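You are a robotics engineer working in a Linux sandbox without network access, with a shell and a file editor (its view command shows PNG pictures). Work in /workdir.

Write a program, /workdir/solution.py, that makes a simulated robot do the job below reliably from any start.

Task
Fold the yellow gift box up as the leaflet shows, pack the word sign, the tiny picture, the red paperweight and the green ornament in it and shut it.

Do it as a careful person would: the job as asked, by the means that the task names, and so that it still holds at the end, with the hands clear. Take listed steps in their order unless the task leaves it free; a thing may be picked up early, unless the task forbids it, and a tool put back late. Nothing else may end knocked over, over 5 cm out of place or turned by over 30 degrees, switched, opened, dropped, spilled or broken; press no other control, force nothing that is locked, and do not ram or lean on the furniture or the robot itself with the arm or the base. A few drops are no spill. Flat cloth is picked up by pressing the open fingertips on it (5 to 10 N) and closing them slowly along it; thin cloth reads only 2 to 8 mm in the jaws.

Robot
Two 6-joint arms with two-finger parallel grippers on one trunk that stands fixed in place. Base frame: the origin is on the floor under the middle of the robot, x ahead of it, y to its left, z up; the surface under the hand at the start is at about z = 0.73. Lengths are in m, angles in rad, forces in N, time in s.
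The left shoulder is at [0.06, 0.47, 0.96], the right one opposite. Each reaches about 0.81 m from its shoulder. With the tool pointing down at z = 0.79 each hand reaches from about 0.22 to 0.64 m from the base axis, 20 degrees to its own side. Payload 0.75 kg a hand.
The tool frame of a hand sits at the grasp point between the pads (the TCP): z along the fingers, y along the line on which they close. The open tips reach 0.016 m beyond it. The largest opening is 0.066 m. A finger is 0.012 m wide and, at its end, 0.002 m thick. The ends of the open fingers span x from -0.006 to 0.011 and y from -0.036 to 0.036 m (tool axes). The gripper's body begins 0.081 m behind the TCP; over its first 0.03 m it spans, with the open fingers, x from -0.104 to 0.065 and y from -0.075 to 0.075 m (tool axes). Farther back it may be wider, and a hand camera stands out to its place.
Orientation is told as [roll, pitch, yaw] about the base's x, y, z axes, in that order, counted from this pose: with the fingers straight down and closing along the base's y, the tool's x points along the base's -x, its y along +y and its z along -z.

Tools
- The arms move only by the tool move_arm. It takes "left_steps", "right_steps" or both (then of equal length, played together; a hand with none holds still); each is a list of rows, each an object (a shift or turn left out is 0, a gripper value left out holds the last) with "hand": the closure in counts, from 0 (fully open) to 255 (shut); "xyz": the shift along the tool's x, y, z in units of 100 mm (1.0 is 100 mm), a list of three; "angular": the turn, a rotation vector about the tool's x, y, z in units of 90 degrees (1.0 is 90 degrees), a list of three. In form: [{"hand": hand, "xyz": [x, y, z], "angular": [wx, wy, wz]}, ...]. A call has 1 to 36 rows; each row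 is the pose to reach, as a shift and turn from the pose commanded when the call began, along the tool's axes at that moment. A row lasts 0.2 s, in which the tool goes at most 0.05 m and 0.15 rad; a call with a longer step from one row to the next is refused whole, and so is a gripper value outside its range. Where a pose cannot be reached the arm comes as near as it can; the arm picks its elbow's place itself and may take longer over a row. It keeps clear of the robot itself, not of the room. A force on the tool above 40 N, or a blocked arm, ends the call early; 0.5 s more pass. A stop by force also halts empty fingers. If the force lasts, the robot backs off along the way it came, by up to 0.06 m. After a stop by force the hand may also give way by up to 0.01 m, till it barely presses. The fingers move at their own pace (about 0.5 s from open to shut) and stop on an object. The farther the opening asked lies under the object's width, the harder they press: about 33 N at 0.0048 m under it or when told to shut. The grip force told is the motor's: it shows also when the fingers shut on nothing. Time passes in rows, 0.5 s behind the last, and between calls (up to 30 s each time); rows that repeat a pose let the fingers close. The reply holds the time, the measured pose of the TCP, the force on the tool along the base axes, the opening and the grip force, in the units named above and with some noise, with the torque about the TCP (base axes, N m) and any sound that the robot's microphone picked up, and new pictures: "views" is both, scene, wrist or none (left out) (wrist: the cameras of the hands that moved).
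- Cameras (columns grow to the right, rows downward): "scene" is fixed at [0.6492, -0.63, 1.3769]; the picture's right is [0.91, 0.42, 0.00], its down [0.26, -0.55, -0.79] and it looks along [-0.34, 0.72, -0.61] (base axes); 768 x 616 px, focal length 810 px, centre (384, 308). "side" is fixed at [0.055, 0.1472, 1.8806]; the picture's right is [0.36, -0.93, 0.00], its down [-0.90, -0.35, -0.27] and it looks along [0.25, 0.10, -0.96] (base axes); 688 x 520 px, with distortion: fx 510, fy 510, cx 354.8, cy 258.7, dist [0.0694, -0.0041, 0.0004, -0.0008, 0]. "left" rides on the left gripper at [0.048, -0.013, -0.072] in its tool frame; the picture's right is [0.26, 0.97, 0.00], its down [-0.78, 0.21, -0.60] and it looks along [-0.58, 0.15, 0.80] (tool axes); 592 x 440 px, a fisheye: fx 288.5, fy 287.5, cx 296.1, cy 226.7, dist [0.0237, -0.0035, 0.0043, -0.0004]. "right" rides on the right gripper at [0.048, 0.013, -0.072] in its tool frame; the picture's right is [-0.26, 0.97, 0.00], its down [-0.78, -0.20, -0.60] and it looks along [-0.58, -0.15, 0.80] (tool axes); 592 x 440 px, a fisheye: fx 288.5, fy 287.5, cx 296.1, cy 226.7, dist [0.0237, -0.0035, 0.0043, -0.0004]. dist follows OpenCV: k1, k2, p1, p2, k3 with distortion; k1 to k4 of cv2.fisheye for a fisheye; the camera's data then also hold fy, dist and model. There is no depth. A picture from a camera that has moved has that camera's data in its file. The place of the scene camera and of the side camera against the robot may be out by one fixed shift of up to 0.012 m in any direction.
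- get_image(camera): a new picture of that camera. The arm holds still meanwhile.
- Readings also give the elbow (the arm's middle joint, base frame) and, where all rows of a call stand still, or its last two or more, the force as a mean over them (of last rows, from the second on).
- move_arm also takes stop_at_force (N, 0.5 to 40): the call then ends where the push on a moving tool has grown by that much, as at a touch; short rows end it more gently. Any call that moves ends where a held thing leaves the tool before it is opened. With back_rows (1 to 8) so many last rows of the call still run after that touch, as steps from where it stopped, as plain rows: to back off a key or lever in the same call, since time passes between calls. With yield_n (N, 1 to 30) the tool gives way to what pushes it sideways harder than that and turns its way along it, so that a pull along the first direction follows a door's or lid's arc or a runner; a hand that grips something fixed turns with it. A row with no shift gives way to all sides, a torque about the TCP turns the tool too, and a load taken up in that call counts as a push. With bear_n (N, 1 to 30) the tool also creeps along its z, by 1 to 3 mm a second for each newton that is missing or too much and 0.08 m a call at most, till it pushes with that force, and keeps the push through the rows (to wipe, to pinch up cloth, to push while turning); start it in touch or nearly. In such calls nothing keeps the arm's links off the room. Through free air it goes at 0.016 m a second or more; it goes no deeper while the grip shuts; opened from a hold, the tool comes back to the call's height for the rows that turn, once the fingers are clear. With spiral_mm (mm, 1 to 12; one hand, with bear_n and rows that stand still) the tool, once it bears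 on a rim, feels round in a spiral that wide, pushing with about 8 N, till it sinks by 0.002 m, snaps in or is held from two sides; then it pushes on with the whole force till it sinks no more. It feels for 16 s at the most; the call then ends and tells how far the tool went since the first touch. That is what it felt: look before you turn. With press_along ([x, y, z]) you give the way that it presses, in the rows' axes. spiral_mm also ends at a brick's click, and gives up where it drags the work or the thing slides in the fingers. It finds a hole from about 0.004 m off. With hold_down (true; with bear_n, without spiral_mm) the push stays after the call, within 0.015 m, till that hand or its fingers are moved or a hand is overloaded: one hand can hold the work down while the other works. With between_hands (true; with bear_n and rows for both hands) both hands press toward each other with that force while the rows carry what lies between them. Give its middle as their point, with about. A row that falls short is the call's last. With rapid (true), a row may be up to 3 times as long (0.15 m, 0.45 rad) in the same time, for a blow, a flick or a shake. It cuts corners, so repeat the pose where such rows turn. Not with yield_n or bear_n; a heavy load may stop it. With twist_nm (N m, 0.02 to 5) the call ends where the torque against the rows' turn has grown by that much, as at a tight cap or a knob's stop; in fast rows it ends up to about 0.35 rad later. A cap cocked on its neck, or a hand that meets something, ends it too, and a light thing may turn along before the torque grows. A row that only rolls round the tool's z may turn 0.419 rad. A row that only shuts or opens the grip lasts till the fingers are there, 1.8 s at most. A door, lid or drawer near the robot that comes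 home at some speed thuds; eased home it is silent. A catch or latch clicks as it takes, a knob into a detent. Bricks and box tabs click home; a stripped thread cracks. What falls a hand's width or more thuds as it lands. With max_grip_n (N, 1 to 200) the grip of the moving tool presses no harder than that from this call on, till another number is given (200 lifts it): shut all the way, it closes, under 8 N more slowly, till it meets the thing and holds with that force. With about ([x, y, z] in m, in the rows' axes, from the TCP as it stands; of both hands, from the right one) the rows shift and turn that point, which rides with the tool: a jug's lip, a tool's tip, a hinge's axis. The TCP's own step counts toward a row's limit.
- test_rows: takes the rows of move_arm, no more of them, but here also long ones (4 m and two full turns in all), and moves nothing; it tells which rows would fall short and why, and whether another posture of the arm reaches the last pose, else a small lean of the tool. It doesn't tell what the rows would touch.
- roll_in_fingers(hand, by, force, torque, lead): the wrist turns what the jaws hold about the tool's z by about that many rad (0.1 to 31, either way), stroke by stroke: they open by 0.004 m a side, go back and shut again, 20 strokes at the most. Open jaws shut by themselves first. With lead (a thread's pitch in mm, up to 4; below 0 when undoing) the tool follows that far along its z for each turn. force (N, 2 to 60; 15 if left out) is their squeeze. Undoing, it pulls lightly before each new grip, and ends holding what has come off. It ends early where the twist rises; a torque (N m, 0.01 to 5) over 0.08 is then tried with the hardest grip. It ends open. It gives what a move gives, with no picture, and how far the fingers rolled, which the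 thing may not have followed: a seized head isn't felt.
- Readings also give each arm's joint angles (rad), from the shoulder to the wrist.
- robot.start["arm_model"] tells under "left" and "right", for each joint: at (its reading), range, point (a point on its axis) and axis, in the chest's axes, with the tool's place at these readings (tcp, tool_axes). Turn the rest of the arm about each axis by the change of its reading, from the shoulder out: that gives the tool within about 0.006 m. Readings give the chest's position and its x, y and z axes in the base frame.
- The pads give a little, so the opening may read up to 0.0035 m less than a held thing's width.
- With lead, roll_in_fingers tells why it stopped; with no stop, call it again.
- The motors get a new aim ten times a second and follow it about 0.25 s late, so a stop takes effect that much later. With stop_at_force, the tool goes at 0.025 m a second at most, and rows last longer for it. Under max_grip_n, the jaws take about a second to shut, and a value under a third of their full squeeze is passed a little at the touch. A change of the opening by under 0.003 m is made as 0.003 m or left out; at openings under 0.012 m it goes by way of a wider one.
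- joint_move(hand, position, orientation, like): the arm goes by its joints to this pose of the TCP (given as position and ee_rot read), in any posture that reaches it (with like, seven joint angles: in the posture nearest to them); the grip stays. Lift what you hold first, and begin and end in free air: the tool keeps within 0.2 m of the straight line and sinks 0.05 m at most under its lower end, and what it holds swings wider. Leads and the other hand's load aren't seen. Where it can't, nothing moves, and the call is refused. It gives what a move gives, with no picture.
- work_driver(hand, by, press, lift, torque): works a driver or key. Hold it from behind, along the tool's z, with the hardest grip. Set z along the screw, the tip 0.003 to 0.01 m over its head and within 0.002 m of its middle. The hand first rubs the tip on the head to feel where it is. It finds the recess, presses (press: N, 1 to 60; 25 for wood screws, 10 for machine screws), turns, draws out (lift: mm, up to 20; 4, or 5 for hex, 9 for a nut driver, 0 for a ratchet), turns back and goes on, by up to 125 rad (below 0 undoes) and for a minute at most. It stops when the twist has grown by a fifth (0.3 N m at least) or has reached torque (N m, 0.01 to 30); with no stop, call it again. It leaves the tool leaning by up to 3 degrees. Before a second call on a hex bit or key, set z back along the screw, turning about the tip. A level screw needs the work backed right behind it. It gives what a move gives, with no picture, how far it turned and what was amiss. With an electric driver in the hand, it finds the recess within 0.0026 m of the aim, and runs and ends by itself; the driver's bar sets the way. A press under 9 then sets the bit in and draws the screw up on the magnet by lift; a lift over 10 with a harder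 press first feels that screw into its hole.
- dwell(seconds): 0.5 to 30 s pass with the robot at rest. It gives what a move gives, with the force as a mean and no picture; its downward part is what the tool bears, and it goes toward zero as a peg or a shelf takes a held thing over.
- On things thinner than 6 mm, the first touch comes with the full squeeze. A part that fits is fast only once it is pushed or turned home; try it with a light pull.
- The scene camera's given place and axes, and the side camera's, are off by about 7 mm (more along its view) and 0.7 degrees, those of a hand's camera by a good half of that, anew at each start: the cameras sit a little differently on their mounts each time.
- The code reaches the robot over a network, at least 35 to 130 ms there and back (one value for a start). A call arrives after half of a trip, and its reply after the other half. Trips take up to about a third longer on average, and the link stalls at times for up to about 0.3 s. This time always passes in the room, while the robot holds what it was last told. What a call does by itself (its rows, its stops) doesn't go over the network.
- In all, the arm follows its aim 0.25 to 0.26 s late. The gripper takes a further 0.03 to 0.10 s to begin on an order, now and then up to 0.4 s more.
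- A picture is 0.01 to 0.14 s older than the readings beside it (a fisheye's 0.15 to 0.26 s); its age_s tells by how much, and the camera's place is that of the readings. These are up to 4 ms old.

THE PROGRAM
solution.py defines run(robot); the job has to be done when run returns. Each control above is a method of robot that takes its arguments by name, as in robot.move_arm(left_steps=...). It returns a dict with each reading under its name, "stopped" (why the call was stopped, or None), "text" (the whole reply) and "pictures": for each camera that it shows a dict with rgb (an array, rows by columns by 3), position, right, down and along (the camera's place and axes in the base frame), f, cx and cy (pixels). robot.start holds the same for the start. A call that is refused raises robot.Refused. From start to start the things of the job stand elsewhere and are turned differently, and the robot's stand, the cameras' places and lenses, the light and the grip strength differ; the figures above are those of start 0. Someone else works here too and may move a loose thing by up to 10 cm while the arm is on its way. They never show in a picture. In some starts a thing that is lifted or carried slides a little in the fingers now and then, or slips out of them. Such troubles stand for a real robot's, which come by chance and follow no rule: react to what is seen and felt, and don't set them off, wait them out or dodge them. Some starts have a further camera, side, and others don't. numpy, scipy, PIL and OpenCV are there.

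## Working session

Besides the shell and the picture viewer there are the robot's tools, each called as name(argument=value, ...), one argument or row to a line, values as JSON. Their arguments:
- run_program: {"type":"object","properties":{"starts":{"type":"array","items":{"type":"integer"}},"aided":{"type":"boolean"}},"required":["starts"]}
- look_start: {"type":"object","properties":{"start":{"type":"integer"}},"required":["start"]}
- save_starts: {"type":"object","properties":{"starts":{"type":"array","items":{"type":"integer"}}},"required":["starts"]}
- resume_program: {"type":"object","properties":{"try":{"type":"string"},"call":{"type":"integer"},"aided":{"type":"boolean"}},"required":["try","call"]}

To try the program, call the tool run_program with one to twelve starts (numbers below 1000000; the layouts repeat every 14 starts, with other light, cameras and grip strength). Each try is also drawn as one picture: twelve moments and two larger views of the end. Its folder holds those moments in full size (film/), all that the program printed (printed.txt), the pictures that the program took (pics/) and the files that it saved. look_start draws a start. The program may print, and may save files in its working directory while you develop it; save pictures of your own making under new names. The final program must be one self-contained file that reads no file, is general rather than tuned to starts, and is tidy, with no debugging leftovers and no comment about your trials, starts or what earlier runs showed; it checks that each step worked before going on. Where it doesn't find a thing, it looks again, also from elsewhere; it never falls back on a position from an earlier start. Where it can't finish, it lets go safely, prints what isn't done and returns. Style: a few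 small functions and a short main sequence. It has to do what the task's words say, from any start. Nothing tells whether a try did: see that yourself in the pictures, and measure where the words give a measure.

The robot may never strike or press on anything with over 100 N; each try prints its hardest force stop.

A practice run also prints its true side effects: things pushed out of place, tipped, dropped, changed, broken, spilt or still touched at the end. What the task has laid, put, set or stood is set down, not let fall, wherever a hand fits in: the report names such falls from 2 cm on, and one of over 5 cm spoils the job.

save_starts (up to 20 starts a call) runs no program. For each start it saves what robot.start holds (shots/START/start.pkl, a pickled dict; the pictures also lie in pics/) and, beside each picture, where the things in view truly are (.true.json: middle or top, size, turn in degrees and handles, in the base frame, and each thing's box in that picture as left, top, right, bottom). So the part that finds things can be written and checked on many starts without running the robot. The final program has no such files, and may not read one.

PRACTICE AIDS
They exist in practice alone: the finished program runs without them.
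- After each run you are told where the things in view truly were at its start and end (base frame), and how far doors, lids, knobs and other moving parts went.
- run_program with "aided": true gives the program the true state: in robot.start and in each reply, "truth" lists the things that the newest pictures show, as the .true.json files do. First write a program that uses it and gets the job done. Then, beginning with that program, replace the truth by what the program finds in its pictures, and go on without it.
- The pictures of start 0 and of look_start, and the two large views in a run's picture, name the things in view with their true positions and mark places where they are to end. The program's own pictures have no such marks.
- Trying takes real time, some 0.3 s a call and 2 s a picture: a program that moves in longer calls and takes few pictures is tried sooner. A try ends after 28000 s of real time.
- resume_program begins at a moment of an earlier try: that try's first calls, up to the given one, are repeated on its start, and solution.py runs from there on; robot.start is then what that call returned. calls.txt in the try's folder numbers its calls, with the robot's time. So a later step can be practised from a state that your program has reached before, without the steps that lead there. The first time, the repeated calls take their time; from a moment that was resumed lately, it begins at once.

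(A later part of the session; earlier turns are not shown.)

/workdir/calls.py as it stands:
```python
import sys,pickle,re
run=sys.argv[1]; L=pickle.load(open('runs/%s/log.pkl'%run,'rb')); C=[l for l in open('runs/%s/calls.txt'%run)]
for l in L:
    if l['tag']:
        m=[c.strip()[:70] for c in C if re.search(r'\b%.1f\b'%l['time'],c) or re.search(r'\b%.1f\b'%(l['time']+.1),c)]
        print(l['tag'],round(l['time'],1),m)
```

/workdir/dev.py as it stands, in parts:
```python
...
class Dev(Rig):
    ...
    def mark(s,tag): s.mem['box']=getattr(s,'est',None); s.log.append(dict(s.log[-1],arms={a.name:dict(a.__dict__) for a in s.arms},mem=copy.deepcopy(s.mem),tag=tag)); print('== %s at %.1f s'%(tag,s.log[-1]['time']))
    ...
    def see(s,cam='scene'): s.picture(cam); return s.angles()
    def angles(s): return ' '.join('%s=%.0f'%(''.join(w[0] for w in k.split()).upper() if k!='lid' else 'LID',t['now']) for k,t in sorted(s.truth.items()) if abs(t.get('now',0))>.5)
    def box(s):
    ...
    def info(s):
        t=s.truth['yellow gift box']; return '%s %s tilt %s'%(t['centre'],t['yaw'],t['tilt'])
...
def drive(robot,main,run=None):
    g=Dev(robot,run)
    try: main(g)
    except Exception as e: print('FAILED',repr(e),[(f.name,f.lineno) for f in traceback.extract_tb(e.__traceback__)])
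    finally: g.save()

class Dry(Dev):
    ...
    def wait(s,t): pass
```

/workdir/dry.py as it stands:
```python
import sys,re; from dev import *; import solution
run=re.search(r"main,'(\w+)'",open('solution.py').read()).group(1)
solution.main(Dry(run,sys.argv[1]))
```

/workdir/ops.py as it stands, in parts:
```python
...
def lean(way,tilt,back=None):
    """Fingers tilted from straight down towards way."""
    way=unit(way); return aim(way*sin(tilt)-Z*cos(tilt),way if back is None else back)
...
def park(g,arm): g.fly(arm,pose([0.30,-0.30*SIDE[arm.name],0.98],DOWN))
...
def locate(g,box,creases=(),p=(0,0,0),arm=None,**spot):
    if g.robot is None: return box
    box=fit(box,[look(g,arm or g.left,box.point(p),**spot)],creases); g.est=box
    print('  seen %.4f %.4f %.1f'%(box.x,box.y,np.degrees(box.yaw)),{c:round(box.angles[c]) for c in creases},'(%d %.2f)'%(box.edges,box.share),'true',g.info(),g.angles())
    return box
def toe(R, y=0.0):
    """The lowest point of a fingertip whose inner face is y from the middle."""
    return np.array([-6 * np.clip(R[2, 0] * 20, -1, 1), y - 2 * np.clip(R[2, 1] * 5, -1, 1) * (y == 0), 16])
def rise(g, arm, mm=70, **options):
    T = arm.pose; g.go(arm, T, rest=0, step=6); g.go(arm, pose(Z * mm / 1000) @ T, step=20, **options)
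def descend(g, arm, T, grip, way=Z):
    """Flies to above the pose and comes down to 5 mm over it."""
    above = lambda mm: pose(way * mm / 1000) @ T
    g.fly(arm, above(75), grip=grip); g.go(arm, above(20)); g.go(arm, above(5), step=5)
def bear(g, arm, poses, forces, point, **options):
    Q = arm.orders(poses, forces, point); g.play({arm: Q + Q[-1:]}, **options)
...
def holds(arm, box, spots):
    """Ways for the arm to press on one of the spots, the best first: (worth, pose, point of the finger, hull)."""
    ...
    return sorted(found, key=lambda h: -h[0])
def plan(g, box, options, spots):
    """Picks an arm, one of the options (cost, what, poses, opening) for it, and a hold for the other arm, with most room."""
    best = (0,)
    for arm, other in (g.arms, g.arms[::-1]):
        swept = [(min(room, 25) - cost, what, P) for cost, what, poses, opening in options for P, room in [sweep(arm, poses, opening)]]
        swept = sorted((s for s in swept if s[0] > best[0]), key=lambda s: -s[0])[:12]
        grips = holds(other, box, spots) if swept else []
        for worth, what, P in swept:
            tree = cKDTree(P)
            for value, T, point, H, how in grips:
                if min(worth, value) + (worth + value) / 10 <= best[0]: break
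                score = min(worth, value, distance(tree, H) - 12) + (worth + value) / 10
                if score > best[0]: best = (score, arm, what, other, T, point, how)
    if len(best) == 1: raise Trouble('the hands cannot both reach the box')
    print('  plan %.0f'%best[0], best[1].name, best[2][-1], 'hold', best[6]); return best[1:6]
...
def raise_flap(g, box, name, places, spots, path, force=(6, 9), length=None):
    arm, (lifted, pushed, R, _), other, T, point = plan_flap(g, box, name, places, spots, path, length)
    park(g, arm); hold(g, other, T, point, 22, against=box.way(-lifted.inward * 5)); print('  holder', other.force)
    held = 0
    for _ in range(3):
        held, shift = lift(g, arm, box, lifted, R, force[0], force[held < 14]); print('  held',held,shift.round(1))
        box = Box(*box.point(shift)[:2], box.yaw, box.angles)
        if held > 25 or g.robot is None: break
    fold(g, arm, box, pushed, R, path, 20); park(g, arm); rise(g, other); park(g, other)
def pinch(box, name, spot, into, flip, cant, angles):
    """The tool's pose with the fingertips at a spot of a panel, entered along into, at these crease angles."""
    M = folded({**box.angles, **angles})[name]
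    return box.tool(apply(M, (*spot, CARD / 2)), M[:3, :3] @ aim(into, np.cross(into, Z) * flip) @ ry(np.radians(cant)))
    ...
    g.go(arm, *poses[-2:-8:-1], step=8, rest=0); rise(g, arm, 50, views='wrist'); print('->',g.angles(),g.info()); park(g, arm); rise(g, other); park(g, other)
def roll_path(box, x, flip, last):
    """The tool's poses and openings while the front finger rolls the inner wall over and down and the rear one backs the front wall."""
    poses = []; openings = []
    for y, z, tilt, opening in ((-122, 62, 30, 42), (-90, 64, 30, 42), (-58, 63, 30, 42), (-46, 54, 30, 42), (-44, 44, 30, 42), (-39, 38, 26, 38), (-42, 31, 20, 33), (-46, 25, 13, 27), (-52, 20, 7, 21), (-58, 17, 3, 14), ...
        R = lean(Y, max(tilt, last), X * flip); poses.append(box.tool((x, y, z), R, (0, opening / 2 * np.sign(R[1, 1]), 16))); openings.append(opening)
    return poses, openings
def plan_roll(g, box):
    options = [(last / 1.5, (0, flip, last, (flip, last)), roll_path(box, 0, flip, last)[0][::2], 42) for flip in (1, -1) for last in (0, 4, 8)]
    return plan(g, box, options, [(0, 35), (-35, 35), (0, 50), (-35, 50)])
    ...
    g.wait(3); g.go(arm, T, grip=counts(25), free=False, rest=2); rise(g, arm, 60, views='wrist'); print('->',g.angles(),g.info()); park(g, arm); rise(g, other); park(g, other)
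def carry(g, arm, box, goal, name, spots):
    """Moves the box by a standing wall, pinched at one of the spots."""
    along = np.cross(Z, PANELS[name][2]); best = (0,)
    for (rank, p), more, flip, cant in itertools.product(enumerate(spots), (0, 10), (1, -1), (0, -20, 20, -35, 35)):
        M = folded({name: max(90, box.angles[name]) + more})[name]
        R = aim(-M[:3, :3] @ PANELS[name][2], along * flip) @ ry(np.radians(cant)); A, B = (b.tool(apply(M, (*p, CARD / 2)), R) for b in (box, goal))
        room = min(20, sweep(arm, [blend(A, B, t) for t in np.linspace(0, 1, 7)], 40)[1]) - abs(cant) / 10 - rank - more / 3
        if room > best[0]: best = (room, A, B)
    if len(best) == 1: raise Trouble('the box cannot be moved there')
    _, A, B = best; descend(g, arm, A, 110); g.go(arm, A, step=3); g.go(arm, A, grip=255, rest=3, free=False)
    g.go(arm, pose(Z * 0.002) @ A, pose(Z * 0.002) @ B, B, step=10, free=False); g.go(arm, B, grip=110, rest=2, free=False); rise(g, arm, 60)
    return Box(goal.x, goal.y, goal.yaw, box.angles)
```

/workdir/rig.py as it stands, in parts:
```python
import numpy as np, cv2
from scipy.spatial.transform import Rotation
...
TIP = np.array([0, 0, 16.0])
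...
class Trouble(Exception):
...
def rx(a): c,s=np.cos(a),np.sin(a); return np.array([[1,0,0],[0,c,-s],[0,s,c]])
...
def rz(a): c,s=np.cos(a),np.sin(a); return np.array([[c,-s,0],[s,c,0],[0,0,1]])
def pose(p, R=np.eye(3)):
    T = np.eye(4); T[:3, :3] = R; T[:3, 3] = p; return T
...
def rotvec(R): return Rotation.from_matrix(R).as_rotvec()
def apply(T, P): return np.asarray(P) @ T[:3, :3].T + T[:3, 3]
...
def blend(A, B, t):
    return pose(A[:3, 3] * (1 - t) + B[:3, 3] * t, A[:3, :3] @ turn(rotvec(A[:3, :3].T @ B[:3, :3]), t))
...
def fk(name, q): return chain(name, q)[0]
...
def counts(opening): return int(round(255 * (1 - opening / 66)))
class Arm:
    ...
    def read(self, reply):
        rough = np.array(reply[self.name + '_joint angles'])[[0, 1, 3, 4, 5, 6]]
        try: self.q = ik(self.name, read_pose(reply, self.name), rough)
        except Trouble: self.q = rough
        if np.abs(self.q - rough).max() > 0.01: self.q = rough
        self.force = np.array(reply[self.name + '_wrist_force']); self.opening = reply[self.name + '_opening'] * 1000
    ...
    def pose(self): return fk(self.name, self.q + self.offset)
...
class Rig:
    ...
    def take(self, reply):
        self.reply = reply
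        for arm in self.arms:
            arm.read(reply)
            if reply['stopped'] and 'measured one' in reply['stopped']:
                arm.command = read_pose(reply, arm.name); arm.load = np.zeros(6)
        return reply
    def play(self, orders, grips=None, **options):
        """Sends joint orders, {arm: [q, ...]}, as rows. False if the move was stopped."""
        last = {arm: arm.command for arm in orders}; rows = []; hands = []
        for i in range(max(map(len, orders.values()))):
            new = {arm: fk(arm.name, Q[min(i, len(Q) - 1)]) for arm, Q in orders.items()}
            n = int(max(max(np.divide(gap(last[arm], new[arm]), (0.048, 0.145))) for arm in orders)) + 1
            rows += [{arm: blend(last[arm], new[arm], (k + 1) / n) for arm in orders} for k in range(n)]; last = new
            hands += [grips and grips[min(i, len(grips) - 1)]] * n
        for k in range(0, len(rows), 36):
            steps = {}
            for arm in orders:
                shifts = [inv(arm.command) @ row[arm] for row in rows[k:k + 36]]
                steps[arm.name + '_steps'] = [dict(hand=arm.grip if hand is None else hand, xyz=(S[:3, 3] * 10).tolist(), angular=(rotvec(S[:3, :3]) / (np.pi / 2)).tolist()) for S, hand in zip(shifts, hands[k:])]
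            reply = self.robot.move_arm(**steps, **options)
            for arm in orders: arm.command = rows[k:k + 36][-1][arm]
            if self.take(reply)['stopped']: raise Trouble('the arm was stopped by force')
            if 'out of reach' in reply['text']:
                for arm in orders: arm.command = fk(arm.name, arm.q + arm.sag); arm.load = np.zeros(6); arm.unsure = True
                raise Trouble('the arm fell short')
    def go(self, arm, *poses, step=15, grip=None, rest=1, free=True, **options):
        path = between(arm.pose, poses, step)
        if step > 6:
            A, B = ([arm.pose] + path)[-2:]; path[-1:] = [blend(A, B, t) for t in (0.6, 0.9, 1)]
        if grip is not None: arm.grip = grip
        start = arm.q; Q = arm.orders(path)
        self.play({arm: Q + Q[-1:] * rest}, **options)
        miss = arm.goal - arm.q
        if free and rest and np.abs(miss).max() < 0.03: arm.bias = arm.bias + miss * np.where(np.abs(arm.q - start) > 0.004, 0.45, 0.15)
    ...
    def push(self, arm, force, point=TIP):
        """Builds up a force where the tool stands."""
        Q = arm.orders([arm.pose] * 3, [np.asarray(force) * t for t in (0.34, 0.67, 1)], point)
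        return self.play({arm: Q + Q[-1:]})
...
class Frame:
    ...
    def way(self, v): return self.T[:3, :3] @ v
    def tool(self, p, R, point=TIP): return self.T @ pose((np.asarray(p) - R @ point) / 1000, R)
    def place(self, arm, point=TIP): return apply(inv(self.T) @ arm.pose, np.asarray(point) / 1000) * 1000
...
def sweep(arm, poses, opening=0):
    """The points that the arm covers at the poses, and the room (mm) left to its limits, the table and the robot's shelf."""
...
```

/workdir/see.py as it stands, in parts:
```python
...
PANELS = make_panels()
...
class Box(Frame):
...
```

resume_program(
  try="runs/037_start1",
  call=206,
  aided=true,
)

```text
start 1: the program ran to its end; ended at 764 s after 66 calls; force stops 0; side effects: gift box is still touched; picture: runs/038_start1/film.png
truly, at the start (base frame, m): yellow gift box middle [0.292, 0.093, 0.731], turned -47.0 degrees; word sign middle [0.559, -0.056, 0.75], turned -60.0 degrees; yellow gift box inside top [0.293, 0.094, 0.733], turned -47.0 degrees; tiny picture middle [0.596, -0.151, 0.748], turned -74.0 degrees; red paperweight middle [0.466, -0.092, 0.751], turned -52.0 degrees; green ornament middle [0.504, -0.179, 0.75], turned -86.0 degrees; yellow gift box back wall middle [0.358, 0.154, 0.731], turned to -0.0 degrees (shut 90.0, open 0.0); yellow gift box right back ear middle [0.429, 0.076, 0.731], turned to 0.0 degrees (shut 90.0, open 0.0); yellow gift box right side middle [0.363, 0.015, 0.731], turned to 0.0 degrees (shut 90.0, open 0.0); yellow gift box left back ear middle [0.287, 0.231, 0.731], turned to 0.0 degrees (shut 90.0, open 0.0); yellow gift box lid middle [0.421, 0.211, 0.731], turned to -0.0 degrees (shut 90.0, open 0.0); yellow gift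 box left side middle [0.221, 0.17, 0.731], turned to 0.0 degrees (shut 90.0, open 0.0); yellow gift box right front ear middle [0.296, -0.046, 0.731], turned to 0.0 degrees (shut 90.0, open 0.0); yellow gift box front wall middle [0.225, 0.032, 0.731], turned to -0.0 degrees (shut 90.0, open 0.0); yellow gift box right lid wing middle [0.488, 0.143, 0.731], turned to 0.0 degrees (shut 90.0, open 0.0); yellow gift box left lid wing middle [0.358, 0.283, 0.731], turned to 0.0 degrees (shut 90.0, open 0.0)
truly, at the end (base frame, m): yellow gift box middle [0.366, 0.107, 0.731], turned -26.0 degrees; word sign middle [0.601, -0.064, 0.75], turned -68.0 degrees; yellow gift box inside top [0.367, 0.108, 0.733], turned -26.0 degrees; tiny picture middle [0.623, -0.163, 0.748], turned -82.0 degrees; red paperweight middle [0.503, -0.086, 0.751], turned -60.0 degrees; green ornament middle [0.529, -0.177, 0.75], turned -95.0 degrees; yellow gift box back wall middle [0.406, 0.188, 0.731], turned to 0.2 degrees (shut 90.0, open 0.0); yellow gift box right back ear middle [0.459, 0.138, 0.757], turned to 87.5 degrees (shut 90.0, open 0.0); yellow gift box left back ear middle [0.336, 0.199, 0.755], turned to 84.2 degrees (shut 90.0, open 0.0); yellow gift box right side middle [0.449, 0.067, 0.75], turned to 72.3 degrees (shut 90.0, open 0.0); yellow gift box inner wall middle [0.307, -0.015, 0.732], turned to -0.4 degrees (shut 90.0, open 0.0); yellow gift box wall top middle [0.317, 0.005, 0.732], turned to -0.5 degrees (shut 90.0, open 0.0); yellow gift box front wall middle [0.327, 0.025, 0.732], turned to 0.4 degrees (shut 90.0, open 0.0); yellow gift box left side middle [0.286, 0.146, 0.751], turned to 79.3 degrees (shut 90.0, open 0.0); yellow gift box right front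 ear middle [0.398, 0.015, 0.757], turned to 86.8 degrees (shut 90.0, open 0.0); yellow gift box left front ear middle [0.277, 0.073, 0.755], turned to 84.9 degrees (shut 90.0, open 0.0)
truly, parts that move: yellow gift box back wall turns from 90 (shut) to 0 (open) degrees: -0 at the start, -0 to 0.2 on the way, 0.2 at the end; yellow gift box right back ear turns from 90 (shut) to 0 (open) degrees: 0 at the start, 0 to 147.5 on the way, 87.5 at the end; yellow gift box right side turns from 90 (shut) to 0 (open) degrees: 0 at the start, 0 to 85.4 on the way, 72.3 at the end; yellow gift box left back ear turns from 90 (shut) to 0 (open) degrees: 0 at the start, 0 to 141.8 on the way, 84.2 at the end; yellow gift box lid turns from 90 (shut) to 0 (open) degrees: -0 at the start, -0.1 to -0 on the way, 0 at the end; yellow gift box left side turns from 90 (shut) to 0 (open) degrees: 0 at the start, 0 to 89.9 on the way, 79.3 at the end; yellow gift box right front ear turns from 90 (shut) to 0 (open) degrees: 0 at the start, 0 to 146.8 on the way, 86.8 at the end; yellow gift box front wall turns from 90 (shut) to 0 (open) degrees: -0 at the start, -0 to 10.7 on the way, 0.4 at the end
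restored 215 589.8 589.9 ('back ear', -1)
  seen 0.3964 0.1234 -7.7 {} (186 0.59) true [0.387, 0.115, 0.731] -10.0 tilt 0 LBE=84 LS=79 RBE=88 RFE=87 RS=72
  plan 25 right (20, 40, 0) hold ((0, np.float64(20.0)), 25, -35, -45)
   LBE=84 LFE=53 LS=86 RBE=88 RFE=87 RS=72    LBE=84 LFE=143 LS=75 RBE=88 RFE=87 RS=72 -> LBE=84 LFE=85 LS=75 RBE=88 RFE=87 RS=72 [0.388, 0.114, 0.731] -10.0 tilt 0
  seen 0.3941 0.1228 -9.1 {('front ear', -1): 84} (206 0.74) true [0.388, 0.113, 0.732] -10.0 tilt 0 LBE=84 LFE=85 LS=75 RBE=88 RFE=87 RS=72
  seen 0.3754 0.1137 -23.7 {} (151 0.46) true [0.366, 0.107, 0.731] -26.0 tilt 0 LBE=84 LFE=85 LS=79 RBE=88 RFE=87 RS=72
== ears at 693.9 s
  plan 23 right (0, 0, 1) hold ((0, 45), 40, -70, -45)
  holder [-1.6  6.3 24.6]
  down r3.8 z-0.7 a-0 o66 F[12. -8.];  seat r2.4 z-0.7 a-0 o61 F[  4. -12.];  up r-4.0 z7.1 a5 o44 F[4. 7.];  up r-5.2 z21.3 a16 o45 F[7. 4.];  up r-6.3 z32.1 a24 o44 F[5. 2.];  up r-23.6 z48.5 a52 o0 F[-8.  4.];-> LBE=84 LFE=85 LS=79 RBE=88 RFE=87 RS=72 [0.366, 0.107, 0.731] -26.0 tilt 0
  held 20 [0.  5.6 0. ]
FAILED TypeError('tuple indices must be integers or slices, not numpy.bool') [('drive', 57), ('main', 10), ('raise_flap', 136)]
```

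```bash
cd /workdir; python3 calls.py 038_start1 | tail -1
python3 - <<'E'
s=open('ops.py').read()
s=s.replace('''def plan(g, box, options, spots):''','''def tilted(box, y, angle):
    """The move that tips the box about its line at y so that the other end rises."""
    T = box.T @ pose((0, y / 1000, 0)); return T @ pose((0, 0, 0), rx(-np.sign(y) * np.radians(angle))) @ inv(T)
def pinches(arm, box, spots, moves):
    """Ways for the arm to pinch a wall at one of the spots and move it, the best first."""
    found = []
    for (rank, (name, p)), more, flip, cant in itertools.product(enumerate(spots), (0, 8), (1, -1), (0, -20, 20, -35, 35)):
        T = pinch(box, name, p, -PANELS[name][2], flip, cant, {name: 88 + more}); P, room = sweep(arm, [M @ T for M in moves] + [T @ pose(-Z * 0.06)], 30)
        if room > 3: found.append((min(room, 25) - rank - abs(cant) / 15 - more / 3, T, None, P[:len(P) // (len(moves) + 1)], (name, p, more, flip, cant)))
    return sorted(found, key=lambda h: -h[0])
def clamp(g, arm, T):
    descend(g, arm, T, counts(36), -T[:3, 2]); g.go(arm, T, step=3); g.go(arm, T, grip=255, rest=3, free=False); print('  grip %.1f' % arm.opening)
def unclamp(g, arm):
    T = arm.pose; g.go(arm, T, grip=counts(30), rest=2, free=False); g.go(arm, T @ pose(-Z * 0.07))
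def plan(g, box, options, spots):''')
s=s.replace("grips = holds(other, box, spots) if swept else []","grips = (spots(other) if callable(spots) else holds(other, box, spots)) if swept else []")
s=s.replace("force[held < 14]","force[int(held < 14)]")
a=s.index('def plan_roll'); b=s.index('def carry')
s=s[:a]+'''FRONT = [(100, 3), (72, 3), (69, 9), (65, 15), (57, 22), (45, 26), (30, 26), (15, 26), (6, 26), (1.5, 26)]
def plan_front(g, box):
    best = (0,)
    for s in (-1, 1):
        options = []
        for x, flip, last, swing in itertools.product((45, 30), (1, -1), (0, 4, 8), (0, -20, 20)):
            R = lean(rz(np.radians(swing)) @ Y, 45); push = [box.tool((x * s, -70.6 - d, z), R, toe(R)) for d, z in FRONT]; roll = roll_path(box, x * s, flip, last)
            options.append((last / 1.5 + abs(swing) / 10 + (45 - x) / 5, (push, toe(R), roll, (x * s, flip, last, swing)), push[::3] + [blend(push[-1], roll[0][0], 0.5)] + roll[0][::2], 42))
        try: return plan(g, box, options, lambda arm: pinches(arm, box, [(('side', s), (104 * s, y)) for y in (20, 40)], [np.eye(4), tilted(box, 70, 9)]))
        except Trouble: pass
    raise Trouble('no')
def fold_front(g, box):
    arm, (push, point, (poses, openings), _), other, T, _ = plan_front(g, box); park(g, arm); clamp(g, other, T)
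    g.go(other, tilted(box, 70, 9) @ T, step=5, free=False)
    descend(g, arm, push[0], 255, -push[0][:3, 2]); g.go(arm, push[0], push[1], step=5, free=False, views='both'); print(g.angles(),g.info())
    g.go(other, T, step=5, free=False); g.push(other, -Z * 6); g.see(arm.name); print(g.angles(),g.info())
    bear(g, arm, push[2:] + push[-1:], [box.way(Y * f) for f in np.linspace(0, 7, len(push) - 1)], point); g.wait(20); g.see(arm.name); print(g.angles(),g.info())
    g.go(arm, pose(box.way(-Y * 0.07 + Z * 0.01)) @ push[-1]); g.go(arm, pose(box.way(-Y * 0.015)) @ poses[0], grip=counts(openings[0]), views='wrist'); print(g.angles(),g.info())
    for T, opening in zip(poses, openings):
        g.go(arm, T, step=6, grip=counts(opening) if opening > 12 else 255, free=False, rest=2, views='wrist'); print('  %.0f'%arm.opening,g.angles(),(box.place(arm)-apply(inv(box.T)@T,TIP/1000)*1000).round(0))
    g.wait(3); g.go(arm, T, grip=counts(25), free=False, rest=2); rise(g, arm, 60, views='wrist'); print('->',g.angles(),g.info()); park(g, arm); unclamp(g, other); park(g, other)
'''+s[b:]
open('ops.py','w').write(s)
s=open('dev.py').read()
s=s.replace("if abs(t.get('now',0))>.5)","if abs(t.get('now',0))>.5 and not any(w in k for w in getattr(s,'hide',())))")
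open('dev.py','w').write(s)
E
cat > solution.py <<'E'
import sys; sys.path.insert(0,'/workdir')
from dev import *; from ops import *
def run(robot): drive(robot,main,'038_start1')
def main(g):
    box=g.est; g.hide=['back ear']; box=Box(.373,.115,np.radians(-25),box.angles)
    fold_front(g,box)
    box.angles.update(front=90,top=90,inner=90); box=locate(g,box); g.mark('front')
E
python3 dry.py ears | cut -c1-150 | head -8
```

```text
ears 693.9 ['250 693.9 s move_arm', '251 694.0 s get_image']
  plan 19 right (45, 1, 4, -20) hold (('side', 1), (104, 40), 0, -1, -35)
  grip 0.0
LFE=85 LS=79 RFE=87 RS=72 [0.366, 0.107, 0.731] -26.0 tilt 0
LFE=85 LS=79 RFE=87 RS=72 [0.366, 0.107, 0.731] -26.0 tilt 0
LFE=85 LS=79 RFE=87 RS=72 [0.366, 0.107, 0.731] -26.0 tilt 0
LFE=85 LS=79 RFE=87 RS=72 [0.366, 0.107, 0.731] -26.0 tilt 0
  42 LFE=85 LS=79 RFE=87 RS=72 [0. 0. 0.]
  42 LFE=85 LS=79 RFE=87 RS=72 [ 0.  0. -0.]
```

```bash
cd /workdir; sed -i 's/descend(g, arm, T, counts(36), -T\[:3, 2\])/descend(g, arm, T, counts(46), -T[:3, 2])/' ops.py
```

```text
(no output)
```

resume_program(
  try="runs/038_start1",
  call=251,
  aided=true,
)

```text
start 1: the program ran to its end; ended at 772 s after 29 calls; force stops 0; side effects: gift box front is still touched; gift box roll is still touched; gift box right side is still touched; gift box right front ear is still touched; picture: runs/039_start1/film.png
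truly, at the start (base frame, m): yellow gift box middle [0.292, 0.093, 0.731], turned -47.0 degrees; word sign middle [0.559, -0.056, 0.75], turned -60.0 degrees; yellow gift box inside top [0.293, 0.094, 0.733], turned -47.0 degrees; tiny picture middle [0.596, -0.151, 0.748], turned -74.0 degrees; red paperweight middle [0.466, -0.092, 0.751], turned -52.0 degrees; green ornament middle [0.504, -0.179, 0.75], turned -86.0 degrees; yellow gift box back wall middle [0.358, 0.154, 0.731], turned to -0.0 degrees (shut 90.0, open 0.0); yellow gift box right back ear middle [0.429, 0.076, 0.731], turned to 0.0 degrees (shut 90.0, open 0.0); yellow gift box right side middle [0.363, 0.015, 0.731], turned to 0.0 degrees (shut 90.0, open 0.0); yellow gift box left back ear middle [0.287, 0.231, 0.731], turned to 0.0 degrees (shut 90.0, open 0.0); yellow gift box lid middle [0.421, 0.211, 0.731], turned to -0.0 degrees (shut 90.0, open 0.0); yellow gift box left side middle [0.221, 0.17, 0.731], turned to 0.0 degrees (shut 90.0, open 0.0); yellow gift box right front ear middle [0.296, -0.046, 0.731], turned to 0.0 degrees (shut 90.0, open 0.0); yellow gift box front wall middle [0.225, 0.032, 0.731], turned to -0.0 degrees (shut 90.0, open 0.0); yellow gift box right lid wing middle [0.488, 0.143, 0.731], turned to 0.0 degrees (shut 90.0, open 0.0); yellow gift box left lid wing middle [0.358, 0.283, 0.731], turned to 0.0 degrees (shut 90.0, open 0.0)
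truly, at the end (base frame, m): yellow gift box middle [0.377, 0.113, 0.733], turned -26.0 degrees; word sign middle [0.601, -0.064, 0.75], turned -68.0 degrees; yellow gift box inside top [0.377, 0.115, 0.734], turned -26.0 degrees; tiny picture middle [0.623, -0.163, 0.748], turned -82.0 degrees; red paperweight middle [0.503, -0.086, 0.751], turned -60.0 degrees; green ornament middle [0.529, -0.177, 0.75], turned -95.0 degrees; yellow gift box right front ear middle [0.403, 0.025, 0.754], turned to 87.4 degrees (shut 90.0, open 0.0); yellow gift box right back ear middle [0.467, 0.15, 0.754], turned to 75.1 degrees (shut 90.0, open 0.0); yellow gift box wall top middle [0.34, 0.04, 0.774], turned to 13.3 degrees (shut 90.0, open 0.0); yellow gift box front wall middle [0.343, 0.045, 0.751], turned to 73.8 degrees (shut 90.0, open 0.0); yellow gift box right side middle [0.454, 0.075, 0.753], turned to 86.5 degrees (shut 90.0, open 0.0); yellow gift box inner wall middle [0.34, 0.04, 0.796], turned to 4.3 degrees (shut 90.0, open 0.0); yellow gift box back wall middle [0.416, 0.194, 0.733], turned to -0.1 degrees (shut 90.0, open 0.0); yellow gift box left front ear middle [0.287, 0.08, 0.755], turned to 85.3 degrees (shut 90.0, open 0.0); yellow gift box right lid wing middle [0.54, 0.231, 0.734], turned to 0.1 degrees (shut 90.0, open 0.0); yellow gift box left side middle [0.296, 0.153, 0.751], turned to 78.9 degrees (shut 90.0, open 0.0)
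truly, parts that move: yellow gift box back wall turns from 90 (shut) to 0 (open) degrees: -0 at the start, -0.4 to 8.5 on the way, -0.1 at the end; yellow gift box right back ear turns from 90 (shut) to 0 (open) degrees: 0 at the start, 0 to 88 on the way, 75.1 at the end; yellow gift box right side turns from 90 (shut) to 0 (open) degrees: 0 at the start, 0 to 89.8 on the way, 86.5 at the end; yellow gift box left back ear turns from 90 (shut) to 0 (open) degrees: 0 at the start, 0 to 84.4 on the way, 84.1 at the end; yellow gift box lid turns from 90 (shut) to 0 (open) degrees: -0 at the start, -0.1 to 0.4 on the way, 0.1 at the end; yellow gift box left side turns from 90 (shut) to 0 (open) degrees: 0 at the start, 0 to 89.9 on the way, 78.9 at the end; yellow gift box right front ear turns from 90 (shut) to 0 (open) degrees: 0 at the start, 0 to 87.4 on the way, 87.4 at the end; yellow gift box front wall turns from 90 (shut) to 0 (open) degrees: -0 at the start, -0 to 73.8 on the way, 73.8 at the end
restored 261 693.9 694.0 ears
  plan 19 right (45, 1, 4, -20) hold (('side', 1), (104, 40), 0, -1, -35)
  grip 2.0
BW=8 FW=1 LFE=85 LS=79 RFE=87 RS=88 [0.375, 0.109, 0.742] -26.0 tilt 9
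FW=10 IW=5 LFE=85 LS=79 RFE=87 RS=90 WT=6 [0.377, 0.113, 0.735] -25.0 tilt 2
FW=59 IW=4 LFE=85 LS=79 RFE=87 RS=88 WT=17 [0.39, 0.133, 0.732] -27.0 tilt 0
FW=32 IW=4 LFE=85 LS=79 RFE=87 RS=88 WT=13 [0.378, 0.115, 0.733] -26.0 tilt 1
  42 FW=32 IW=4 LFE=85 LS=79 RFE=87 RS=88 WT=13 [-0. -1. -0.]
  42 FW=32 IW=4 LFE=85 LS=79 RFE=87 RS=88 WT=13 [ 1. -2. -0.]
  42 FW=41 IW=4 LFE=85 LS=79 RFE=87 RS=88 WT=14 [ 2. -3. -1.]
  42 FW=44 IW=4 LFE=85 LS=79 RFE=87 RS=88 WT=14 [ 2. -4. -1.]
  42 FW=41 IW=4 LFE=85 LS=79 RFE=87 RS=88 WT=14 [ 2. -3. -1.]
  39 FW=44 IW=4 LFE=85 LS=79 RFE=87 RS=88 WT=13 [ 2. -4. -2.]
  33 FW=47 IW=4 LFE=85 LS=79 RFE=87 RS=88 WT=14 [ 2. -3. -1.]
  27 FW=51 IW=5 LFE=85 LS=79 RFE=85 RS=88 WT=16 [ 2. -3. -0.]
  21 FW=60 IW=4 LFE=85 LS=79 RFE=86 RS=87 WT=16 [ 1. -1.  1.]
   >> 772s stopped in row 3 (right hand): the held thing left the tool; the commanded pose is now the measured one
FAILED Trouble('the arm was stopped by force') [('drive', 57), ('main', 6), ('fold_front', 206), ('go', 131), ('play', 44), ('send', 45), ('play', 121)]
```

```bash
cd /workdir
python3 - <<'E'
s=open('rig.py').read()
a=s.index("        for k in range(0, len(rows), 36):"); b=s.index("    def go(self")
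s=s[:a]+'''        while rows:
            steps = {}; done = min(36, len(rows))
            for arm in orders:
                shifts = [inv(arm.command) @ row[arm] for row in rows[:done]]
                steps[arm.name + '_steps'] = [dict(hand=arm.grip if hand is None or arm is not next(iter(orders)) else hand, xyz=(S[:3, 3] * 10).tolist(), angular=(rotvec(S[:3, :3]) / (np.pi / 2)).tolist()) for S, hand in zip(shifts, hands)]
            reply = self.robot.move_arm(**steps, **options)
            for arm in orders: arm.command = rows[done - 1][arm]
            if self.take(reply)['stopped']:
                if 'left the tool' not in reply['stopped']: raise Trouble('the arm was stopped by force')
                done = int(re.search(r'row (\\d+)', reply['stopped']).group(1)) - 1; self.lost = True
                rows[done:done] = [{arm: blend(arm.command, rows[done][arm], t) for arm in orders} for t in (0.33, 0.67)]; hands[done:done] = hands[done:done + 1] * 2
            if 'out of reach' in reply['text']:
                for arm in orders: arm.command = fk(arm.name, arm.q + arm.sag); arm.load = np.zeros(6); arm.unsure = True
                raise Trouble('the arm fell short')
            rows, hands = rows[done:], hands[done:]
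'''+s[b:]
s=s.replace("import numpy as np, cv2","import re, numpy as np, cv2")
open('rig.py','w').write(s)
s=open('ops.py').read()
a=s.index('def roll_path'); b=s.index('def carry')
s=s[:a]+'''STAND = [(100, 3), (72, 3), (69, 9), (65, 15), (58, 22), (48, 28), (36, 32), (24, 33), (14, 33), (7, 33), (1.5, 33), (1.5, 33)]
ROLL = [(-135, 50, 60, 0, 0), (-120, 50, 60, 0, 0), (-105, 50, 60, 2, 0), (-90, 50, 60, 4, 1), (-78, 49, 60, 5, 3), (-68, 47, 60, 5, 5), (-58, 46, 60, 4, 7), (-48, 45, 60, 3, 7),
        (-38, 43, 60, 2, 6), (-36, 37, 56, 0, 6), (-38, 31, 48, 0, 6), (-42, 25, 38, 0, 6), (-47, 20, 30, 0, 6), (-53, 17, 22, 0, 4), (-59, 16, 15, 0, 3), (-62, 16, 10, 0, 2)]
def roll_path(box, x, flip, tilt):
    """The tool's poses while the leading finger rolls the inner wall over and down and the other one backs the front wall."""
    poses = []
    for y, z, opening, _, _ in ROLL:
        R = lean(Y, tilt + np.interp(opening, (10, 40), (0, 12)), X * flip); poses.append(box.tool((x, y, z), R, (0, opening / 2 * np.sign(R[1, 1]), 16)))
    return poses
def plan_front(g, box):
    for s in (-1, 1):
        options = []
        for x, flip, last, swing in itertools.product((45, 30), (1, -1), (0, 4, 8), (0, -20, 20)):
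            R = lean(rz(np.radians(swing)) @ Y, 45); push = [box.tool((x * s, -70.6 - d, z), R, toe(R)) for d, z in STAND]; roll = roll_path(box, x * s, flip, last)
            options.append((last / 1.5 + abs(swing) / 10 + (45 - x) / 5, (push, toe(R), roll, (x * s, flip, last, swing)), push[::3] + [blend(push[-1], roll[0], 0.5)] + roll[::3], 60))
        try: return plan(g, box, options, lambda arm: pinches(arm, box, [(('side', s), (104 * s, y)) for y in (20, 40)], [np.eye(4), tilted(box, 70, 9)]))
        except Trouble: pass
    raise Trouble('no')
def work(g, arm, poses, forces, point, other, T, press=14, grips=None, **options):
    """Moves one hand against the forces while the other presses the box down and holds against them."""
    orders = {arm: arm.orders(poses, forces, point), other: other.orders([T] * len(poses), [-F * (1, 1, 0) - Z * press for F in forces])}
    g.play({a: Q + Q[-1:] for a, Q in orders.items()}, grips=grips, **options)
    if grips: arm.grip = grips[-1]
def fold_front(g, box):
    arm, (push, point, roll, _), other, T, _ = plan_front(g, box); park(g, arm); clamp(g, other, T)
    g.go(other, tilted(box, 70, 9) @ T, step=5, free=False)
    descend(g, arm, push[0], 255, -push[0][:3, 2]); g.go(arm, push[0], push[1], step=5, free=False)
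    g.go(other, T, step=5, free=False); bear(g, other, [T] * 3, [-Z * f for f in (5, 10, 14)], TIP)
    work(g, arm, push[2:], [box.way(Y * f) for f in np.linspace(0, 8, len(push) - 2)], point, other, T); g.wait(20); g.see(arm.name); print(g.angles(),g.info(),box.place(arm),box.place(other))
    work(g, arm, push[-2:5:-1] + [pose(box.way(-Y * d)) @ push[-1] for d in (0.055, 0.075)], [box.way(Y * f) for f in (6, 4, 2, 1, 0, 0, 0)], point, other, T)
    g.go(arm, roll[0], grip=counts(60), views='wrist'); print(g.angles(),g.info())
    for k in range(1,len(roll),2):
        rows=ROLL[k:k+2]; work(g, arm, roll[k:k+2], [box.way(Y * r[3] - Z * r[4]) for r in rows], TIP, other, T, grips=[counts(r[2]) if r[2]>12 else 255 for r in rows], views='wrist')
        print('  %.0f'%arm.opening,g.angles(),(box.place(arm)-apply(inv(box.T)@roll[k:k+2][-1],TIP/1000)*1000).round(0),box.place(other).round(0))
    g.wait(3); g.see(arm.name); print('  %.1f'%arm.opening,g.angles()); g.go(arm, roll[-1], grip=counts(30), free=False, rest=2); rise(g, arm, 60, views='wrist'); print('->',g.angles(),g.info()); park(g, arm); unclamp(g, other); park(g, other)
'''+s[b:]
open('ops.py','w').write(s)
E
python3 dry.py ears | cut -c1-150 | head -5
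```

```text
  plan 8 right (-30, -1, 4, 20) hold (('side', -1), (-104, 20), 0, 1, -35)
  grip 0.0
LFE=85 LS=79 RFE=87 RS=72 [0.366, 0.107, 0.731] -26.0 tilt 0 [-31.451 -68.113  37.243] [-86.146  20.     19.989]
LFE=85 LS=79 RFE=87 RS=72 [0.366, 0.107, 0.731] -26.0 tilt 0
  60 LFE=85 LS=79 RFE=87 RS=72 [ 0.  0. -0.] [-86.  20.  20.]
```

resume_program(
  try="runs/038_start1",
  call=251,
  aided=true,
)

```text
start 1: the program ran to its end; ended at 804 s after 39 calls; force stops 0; side effects: none; picture: runs/040_start1/film.png
truly, at the start (base frame, m): yellow gift box middle [0.292, 0.093, 0.731], turned -47.0 degrees; word sign middle [0.559, -0.056, 0.75], turned -60.0 degrees; yellow gift box inside top [0.293, 0.094, 0.733], turned -47.0 degrees; tiny picture middle [0.596, -0.151, 0.748], turned -74.0 degrees; red paperweight middle [0.466, -0.092, 0.751], turned -52.0 degrees; green ornament middle [0.504, -0.179, 0.75], turned -86.0 degrees; yellow gift box back wall middle [0.358, 0.154, 0.731], turned to -0.0 degrees (shut 90.0, open 0.0); yellow gift box right back ear middle [0.429, 0.076, 0.731], turned to 0.0 degrees (shut 90.0, open 0.0); yellow gift box right side middle [0.363, 0.015, 0.731], turned to 0.0 degrees (shut 90.0, open 0.0); yellow gift box left back ear middle [0.287, 0.231, 0.731], turned to 0.0 degrees (shut 90.0, open 0.0); yellow gift box lid middle [0.421, 0.211, 0.731], turned to -0.0 degrees (shut 90.0, open 0.0); yellow gift box left side middle [0.221, 0.17, 0.731], turned to 0.0 degrees (shut 90.0, open 0.0); yellow gift box right front ear middle [0.296, -0.046, 0.731], turned to 0.0 degrees (shut 90.0, open 0.0); yellow gift box front wall middle [0.225, 0.032, 0.731], turned to -0.0 degrees (shut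 90.0, open 0.0); yellow gift box right lid wing middle [0.488, 0.143, 0.731], turned to 0.0 degrees (shut 90.0, open 0.0); yellow gift box left lid wing middle [0.358, 0.283, 0.731], turned to 0.0 degrees (shut 90.0, open 0.0)
truly, at the end (base frame, m): yellow gift box middle [0.362, 0.1, 0.732], turned -29.0 degrees; word sign middle [0.601, -0.064, 0.75], turned -68.0 degrees; yellow gift box inside top [0.363, 0.102, 0.733], turned -29.0 degrees; tiny picture middle [0.623, -0.163, 0.748], turned -82.0 degrees; red paperweight middle [0.503, -0.086, 0.751], turned -60.0 degrees; green ornament middle [0.529, -0.177, 0.75], turned -95.0 degrees; yellow gift box left back ear middle [0.336, 0.194, 0.755], turned to 84.2 degrees (shut 90.0, open 0.0); yellow gift box left side middle [0.284, 0.143, 0.751], turned to 79.4 degrees (shut 90.0, open 0.0); yellow gift box left front ear middle [0.271, 0.071, 0.755], turned to 84.8 degrees (shut 90.0, open 0.0); yellow gift box back wall middle [0.405, 0.18, 0.732], turned to 0.1 degrees (shut 90.0, open 0.0); yellow gift box right back ear middle [0.456, 0.127, 0.757], turned to 87.4 degrees (shut 90.0, open 0.0); yellow gift box right side middle [0.442, 0.057, 0.75], turned to 72.3 degrees (shut 90.0, open 0.0); yellow gift box right front ear middle [0.389, 0.008, 0.757], turned to 86.7 degrees (shut 90.0, open 0.0); yellow gift box front wall middle [0.319, 0.021, 0.732], turned to 0.0 degrees (shut 90.0, open 0.0); yellow gift box wall top middle [0.308, 0.001, 0.732], turned to -0.1 degrees (shut 90.0, open 0.0); yellow gift box lid middle [0.445, 0.254, 0.732], turned to -0.1 degrees (shut 90.0, open 0.0)
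truly, parts that move: yellow gift box back wall turns from 90 (shut) to 0 (open) degrees: -0 at the start, -0.9 to 0.1 on the way, 0.1 at the end; yellow gift box right back ear turns from 90 (shut) to 0 (open) degrees: 0 at the start, 0 to 87.5 on the way, 87.4 at the end; yellow gift box right side turns from 90 (shut) to 0 (open) degrees: 0 at the start, 0 to 72.3 on the way, 72.3 at the end; yellow gift box left back ear turns from 90 (shut) to 0 (open) degrees: 0 at the start, 0 to 84.3 on the way, 84.2 at the end; yellow gift box lid turns from 90 (shut) to 0 (open) degrees: -0 at the start, -0.1 to 0.4 on the way, -0.1 at the end; yellow gift box left side turns from 90 (shut) to 0 (open) degrees: 0 at the start, 0 to 89.8 on the way, 79.4 at the end; yellow gift box right front ear turns from 90 (shut) to 0 (open) degrees: 0 at the start, 0 to 86.9 on the way, 86.7 at the end; yellow gift box front wall turns from 90 (shut) to 0 (open) degrees: -0 at the start, -1.3 to 0.3 on the way, 0 at the end
restored 261 693.9 694.0 ears
  plan 8 right (-30, -1, 4, 20) hold (('side', -1), (-104, 20), 0, 1, -35)
  grip 2.0
LFE=85 LS=87 RFE=87 RS=72 [0.357, 0.095, 0.731] -28.0 tilt 0 [-31.887 -62.902  42.714] [-91.463   8.989  21.002]
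LFE=85 LS=88 RFE=87 RS=72 [0.358, 0.098, 0.731] -29.0 tilt 0
  60 LFE=85 LS=88 RFE=87 RS=72 [-2.  0.  1.] [-90.  13.  21.]
  60 LFE=85 LS=88 RFE=87 RS=72 [-2.  0. -0.] [-90.  13.  21.]
  60 LFE=85 LS=88 RFE=87 RS=72 [-2. -4. -8.] [-90.  13.  21.]
  60 LFE=85 LS=88 RFE=87 RS=72 [-2. -5. -8.] [-90.  13.  21.]
  48 LFE=85 LS=88 RFE=87 RS=72 [-2. -6. -9.] [-89.  16.  21.]
  30 LFE=85 LS=87 RFE=87 RS=72 [ -2.  -6. -10.] [-89.  16.  21.]
  15 LFE=85 LS=87 RFE=87 RS=72 [-2. -2. -5.] [-89.  16.  21.]
  0 LFE=85 LS=87 RFE=87 RS=72 [-3. -2. -3.] [-89.  16.  21.]
  0.0 LFE=85 LS=87 RFE=87 RS=72
-> LFE=85 LS=87 RFE=87 RS=72 [0.362, 0.1, 0.731] -29.0 tilt 0
  seen 0.3715 0.1070 -26.3 {} (158 0.53) true [0.362, 0.1, 0.732] -29.0 tilt 0 LFE=85 LS=79 RFE=87 RS=72
== front at 803.6 s
```

```bash
cd /workdir; python3 - <<'E'
s=open('ops.py').read()
s=s.replace("[np.eye(4), tilted(box, 70, 9)]","[np.eye(4), tilted(box, 230, 6)]")
s=s.replace("g.go(other, tilted(box, 70, 9) @ T, step=5, free=False)","g.go(other, tilted(box, 230, 6) @ T, step=5, free=False)")
s=s.replace("g.go(arm, push[0], push[1], step=5, free=False)\n    g.go(other, T","g.go(arm, push[0], push[1], step=5, free=False, views='both'); print(g.angles(),g.info(),box.place(other),box.place(arm))\n    g.go(other, T")
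open('ops.py','w').write(s)
E
python3 dry.py ears | cut -c1-150 | head -2
```

```text
  plan 8 right (-30, -1, 4, 20) hold (('side', -1), (-104, 20), 0, 1, -35)
  grip 0.0
```

resume_program(
  try="runs/038_start1",
  call=251,
  aided=true,
)

```text
start 1: the program ran to its end; ended at 763 s after 23 calls; force stops 1, the hardest at 40 N; side effects: gift box roll is still touched; gift box left side is still touched; gift box inner is still touched; picture: runs/041_start1/film.png
truly, at the start (base frame, m): yellow gift box middle [0.292, 0.093, 0.731], turned -47.0 degrees; word sign middle [0.559, -0.056, 0.75], turned -60.0 degrees; yellow gift box inside top [0.293, 0.094, 0.733], turned -47.0 degrees; tiny picture middle [0.596, -0.151, 0.748], turned -74.0 degrees; red paperweight middle [0.466, -0.092, 0.751], turned -52.0 degrees; green ornament middle [0.504, -0.179, 0.75], turned -86.0 degrees; yellow gift box back wall middle [0.358, 0.154, 0.731], turned to -0.0 degrees (shut 90.0, open 0.0); yellow gift box right back ear middle [0.429, 0.076, 0.731], turned to 0.0 degrees (shut 90.0, open 0.0); yellow gift box right side middle [0.363, 0.015, 0.731], turned to 0.0 degrees (shut 90.0, open 0.0); yellow gift box left back ear middle [0.287, 0.231, 0.731], turned to 0.0 degrees (shut 90.0, open 0.0); yellow gift box lid middle [0.421, 0.211, 0.731], turned to -0.0 degrees (shut 90.0, open 0.0); yellow gift box left side middle [0.221, 0.17, 0.731], turned to 0.0 degrees (shut 90.0, open 0.0); yellow gift box right front ear middle [0.296, -0.046, 0.731], turned to 0.0 degrees (shut 90.0, open 0.0); yellow gift box front wall middle [0.225, 0.032, 0.731], turned to -0.0 degrees (shut 90.0, open 0.0); yellow gift box right lid wing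 middle [0.488, 0.143, 0.731], turned to 0.0 degrees (shut 90.0, open 0.0); yellow gift box left lid wing middle [0.358, 0.283, 0.731], turned to 0.0 degrees (shut 90.0, open 0.0)
truly, at the end (base frame, m): yellow gift box middle [0.384, 0.12, 0.732], turned -22.0 degrees; word sign middle [0.601, -0.064, 0.75], turned -68.0 degrees; yellow gift box inside top [0.385, 0.122, 0.733], turned -22.0 degrees; tiny picture middle [0.623, -0.163, 0.748], turned -82.0 degrees; red paperweight middle [0.503, -0.086, 0.751], turned -60.0 degrees; green ornament middle [0.529, -0.177, 0.75], turned -95.0 degrees; yellow gift box left side middle [0.305, 0.153, 0.751], turned to 87.9 degrees (shut 90.0, open 0.0); yellow gift box left back ear middle [0.352, 0.209, 0.752], turned to 84.2 degrees (shut 90.0, open 0.0); yellow gift box wall top middle [0.358, 0.057, 0.774], turned to 9.4 degrees (shut 90.0, open 0.0); yellow gift box inner wall middle [0.36, 0.062, 0.796], turned to 2.3 degrees (shut 90.0, open 0.0); yellow gift box front wall middle [0.358, 0.055, 0.751], turned to 92.1 degrees (shut 90.0, open 0.0); yellow gift box left front ear middle [0.303, 0.094, 0.752], turned to 121.2 degrees (shut 90.0, open 0.0); yellow gift box back wall middle [0.419, 0.203, 0.732], turned to 0.1 degrees (shut 90.0, open 0.0); yellow gift box right front ear middle [0.423, 0.034, 0.757], turned to 95.4 degrees (shut 90.0, open 0.0); yellow gift box left lid wing middle [0.364, 0.321, 0.732], turned to 0.2 degrees (shut 90.0, open 0.0); yellow gift box right back ear middle [0.475, 0.156, 0.757], turned to 87.4 degrees (shut 90.0, open 0.0)
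truly, parts that move: yellow gift box back wall turns from 90 (shut) to 0 (open) degrees: -0 at the start, -0 to 2 on the way, 0.1 at the end; yellow gift box right back ear turns from 90 (shut) to 0 (open) degrees: 0 at the start, 0 to 87.5 on the way, 87.4 at the end; yellow gift box right side turns from 90 (shut) to 0 (open) degrees: 0 at the start, 0 to 72.3 on the way, 72.2 at the end; yellow gift box left back ear turns from 90 (shut) to 0 (open) degrees: 0 at the start, 0 to 84.3 on the way, 84.2 at the end; yellow gift box lid turns from 90 (shut) to 0 (open) degrees: -0 at the start, -0 to 1.7 on the way, 1.7 at the end; yellow gift box left side turns from 90 (shut) to 0 (open) degrees: 0 at the start, 0 to 91.6 on the way, 87.9 at the end; yellow gift box right front ear turns from 90 (shut) to 0 (open) degrees: 0 at the start, 0 to 98.9 on the way, 95.4 at the end; yellow gift box front wall turns from 90 (shut) to 0 (open) degrees: -0 at the start, -0.1 to 93 on the way, 92.1 at the end
restored 261 693.9 694.0 ears
  plan 8 right (-30, -1, 4, 20) hold (('side', -1), (-104, 20), 0, 1, -35)
  grip 2.0
BW=2 LFE=85 LS=85 LID=2 RFE=87 RS=72 [0.37, 0.109, 0.752] -27.0 tilt 7 [-85.42   26.689  42.382] [ -29.97  -143.883    5.421]
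FW=93 IW=1 LFE=149 LS=88 LID=2 RFE=99 RS=72 WT=11 [0.374, 0.11, 0.731] -25.0 tilt 0 [-29.661 -64.926  44.746] [-83.462  23.844  19.551]
FW=54 IW=1 LFE=89 LS=88 LID=2 RFE=87 RS=72 WT=1 [0.374, 0.109, 0.731] -25.0 tilt 0
  59 FW=65 IW=2 LFE=89 LS=88 LID=2 RFE=87 RS=72 WT=2 [-1. -1.  1.] [-83.  23.  20.]
  59 FW=84 IW=3 LFE=89 LS=88 LID=2 RFE=87 RS=72 WT=3 [-1. -1. -0.] [-83.  23.  19.]
  57 FW=93 IW=2 LFE=142 LS=88 LID=2 RFE=98 RS=72 WT=4 [-2. -8. -4.] [-83.  23.  19.]
   >> 763s stopped in row 3 (right hand): the force on the tool passed its limit at 40 N (the readings are from after the stop); the commanded pose is now the measured one
FAILED Trouble('the arm was stopped by force') [('drive', 57), ('main', 6), ('fold_front', 213), ('work', 202), ('play', 44), ('send', 45), ('play', 122)]
```

```bash
cd /workdir; python3 - <<'E'
s=open('ops.py').read()
a=s.index('STAND ='); b=s.index('def roll_path')
s=s[:a]+'''STAND = [(100, 3), (72, 3), (69, 9), (65, 15), (58, 22), (48, 27), (36, 29), (24, 29), (14, 28), (7, 27), (2.5, 27), (2.5, 27)]
ROLL = [(-140, 42, 60, 0, 0), (-122, 52, 60, 0, 0), (-106, 62, 60, 1, 0), (-92, 69, 60, 2, 0), (-78, 72, 60, 3, 0), (-65, 72, 60, 3, 1), (-53, 68, 60, 3, 2), (-44, 61, 60, 3, 3), (-38, 52, 60, 2, 4),
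        (-36, 44, 60, 1, 5), (-36, 37, 56, 0, 6), (-38, 31, 48, 0, 6), (-42, 25, 38, 0, 6), (-47, 20, 30, 0, 5), (-53, 17, 22, 0, 4), (-59, 16, 15, 0, 2), (-62, 16, 10, 0, 1)]
'''+s[b:]
s=s.replace("np.linspace(0, 8, len(push) - 2)","np.linspace(0, 6.5, len(push) - 2)")
s=s.replace("push[::3] + [blend(push[-1], roll[0], 0.5)] + roll[::3], 60))","push[::3] + [blend(push[-1], roll[0], 0.5)] + roll[::4], 60))")
open('ops.py','w').write(s)
E
python3 dry.py ears | cut -c1-150 | head -2
```

```text
  plan 9 right (-30, -1, 4, 20) hold (('side', -1), (-104, 20), 0, 1, -35)
  grip 0.0
```

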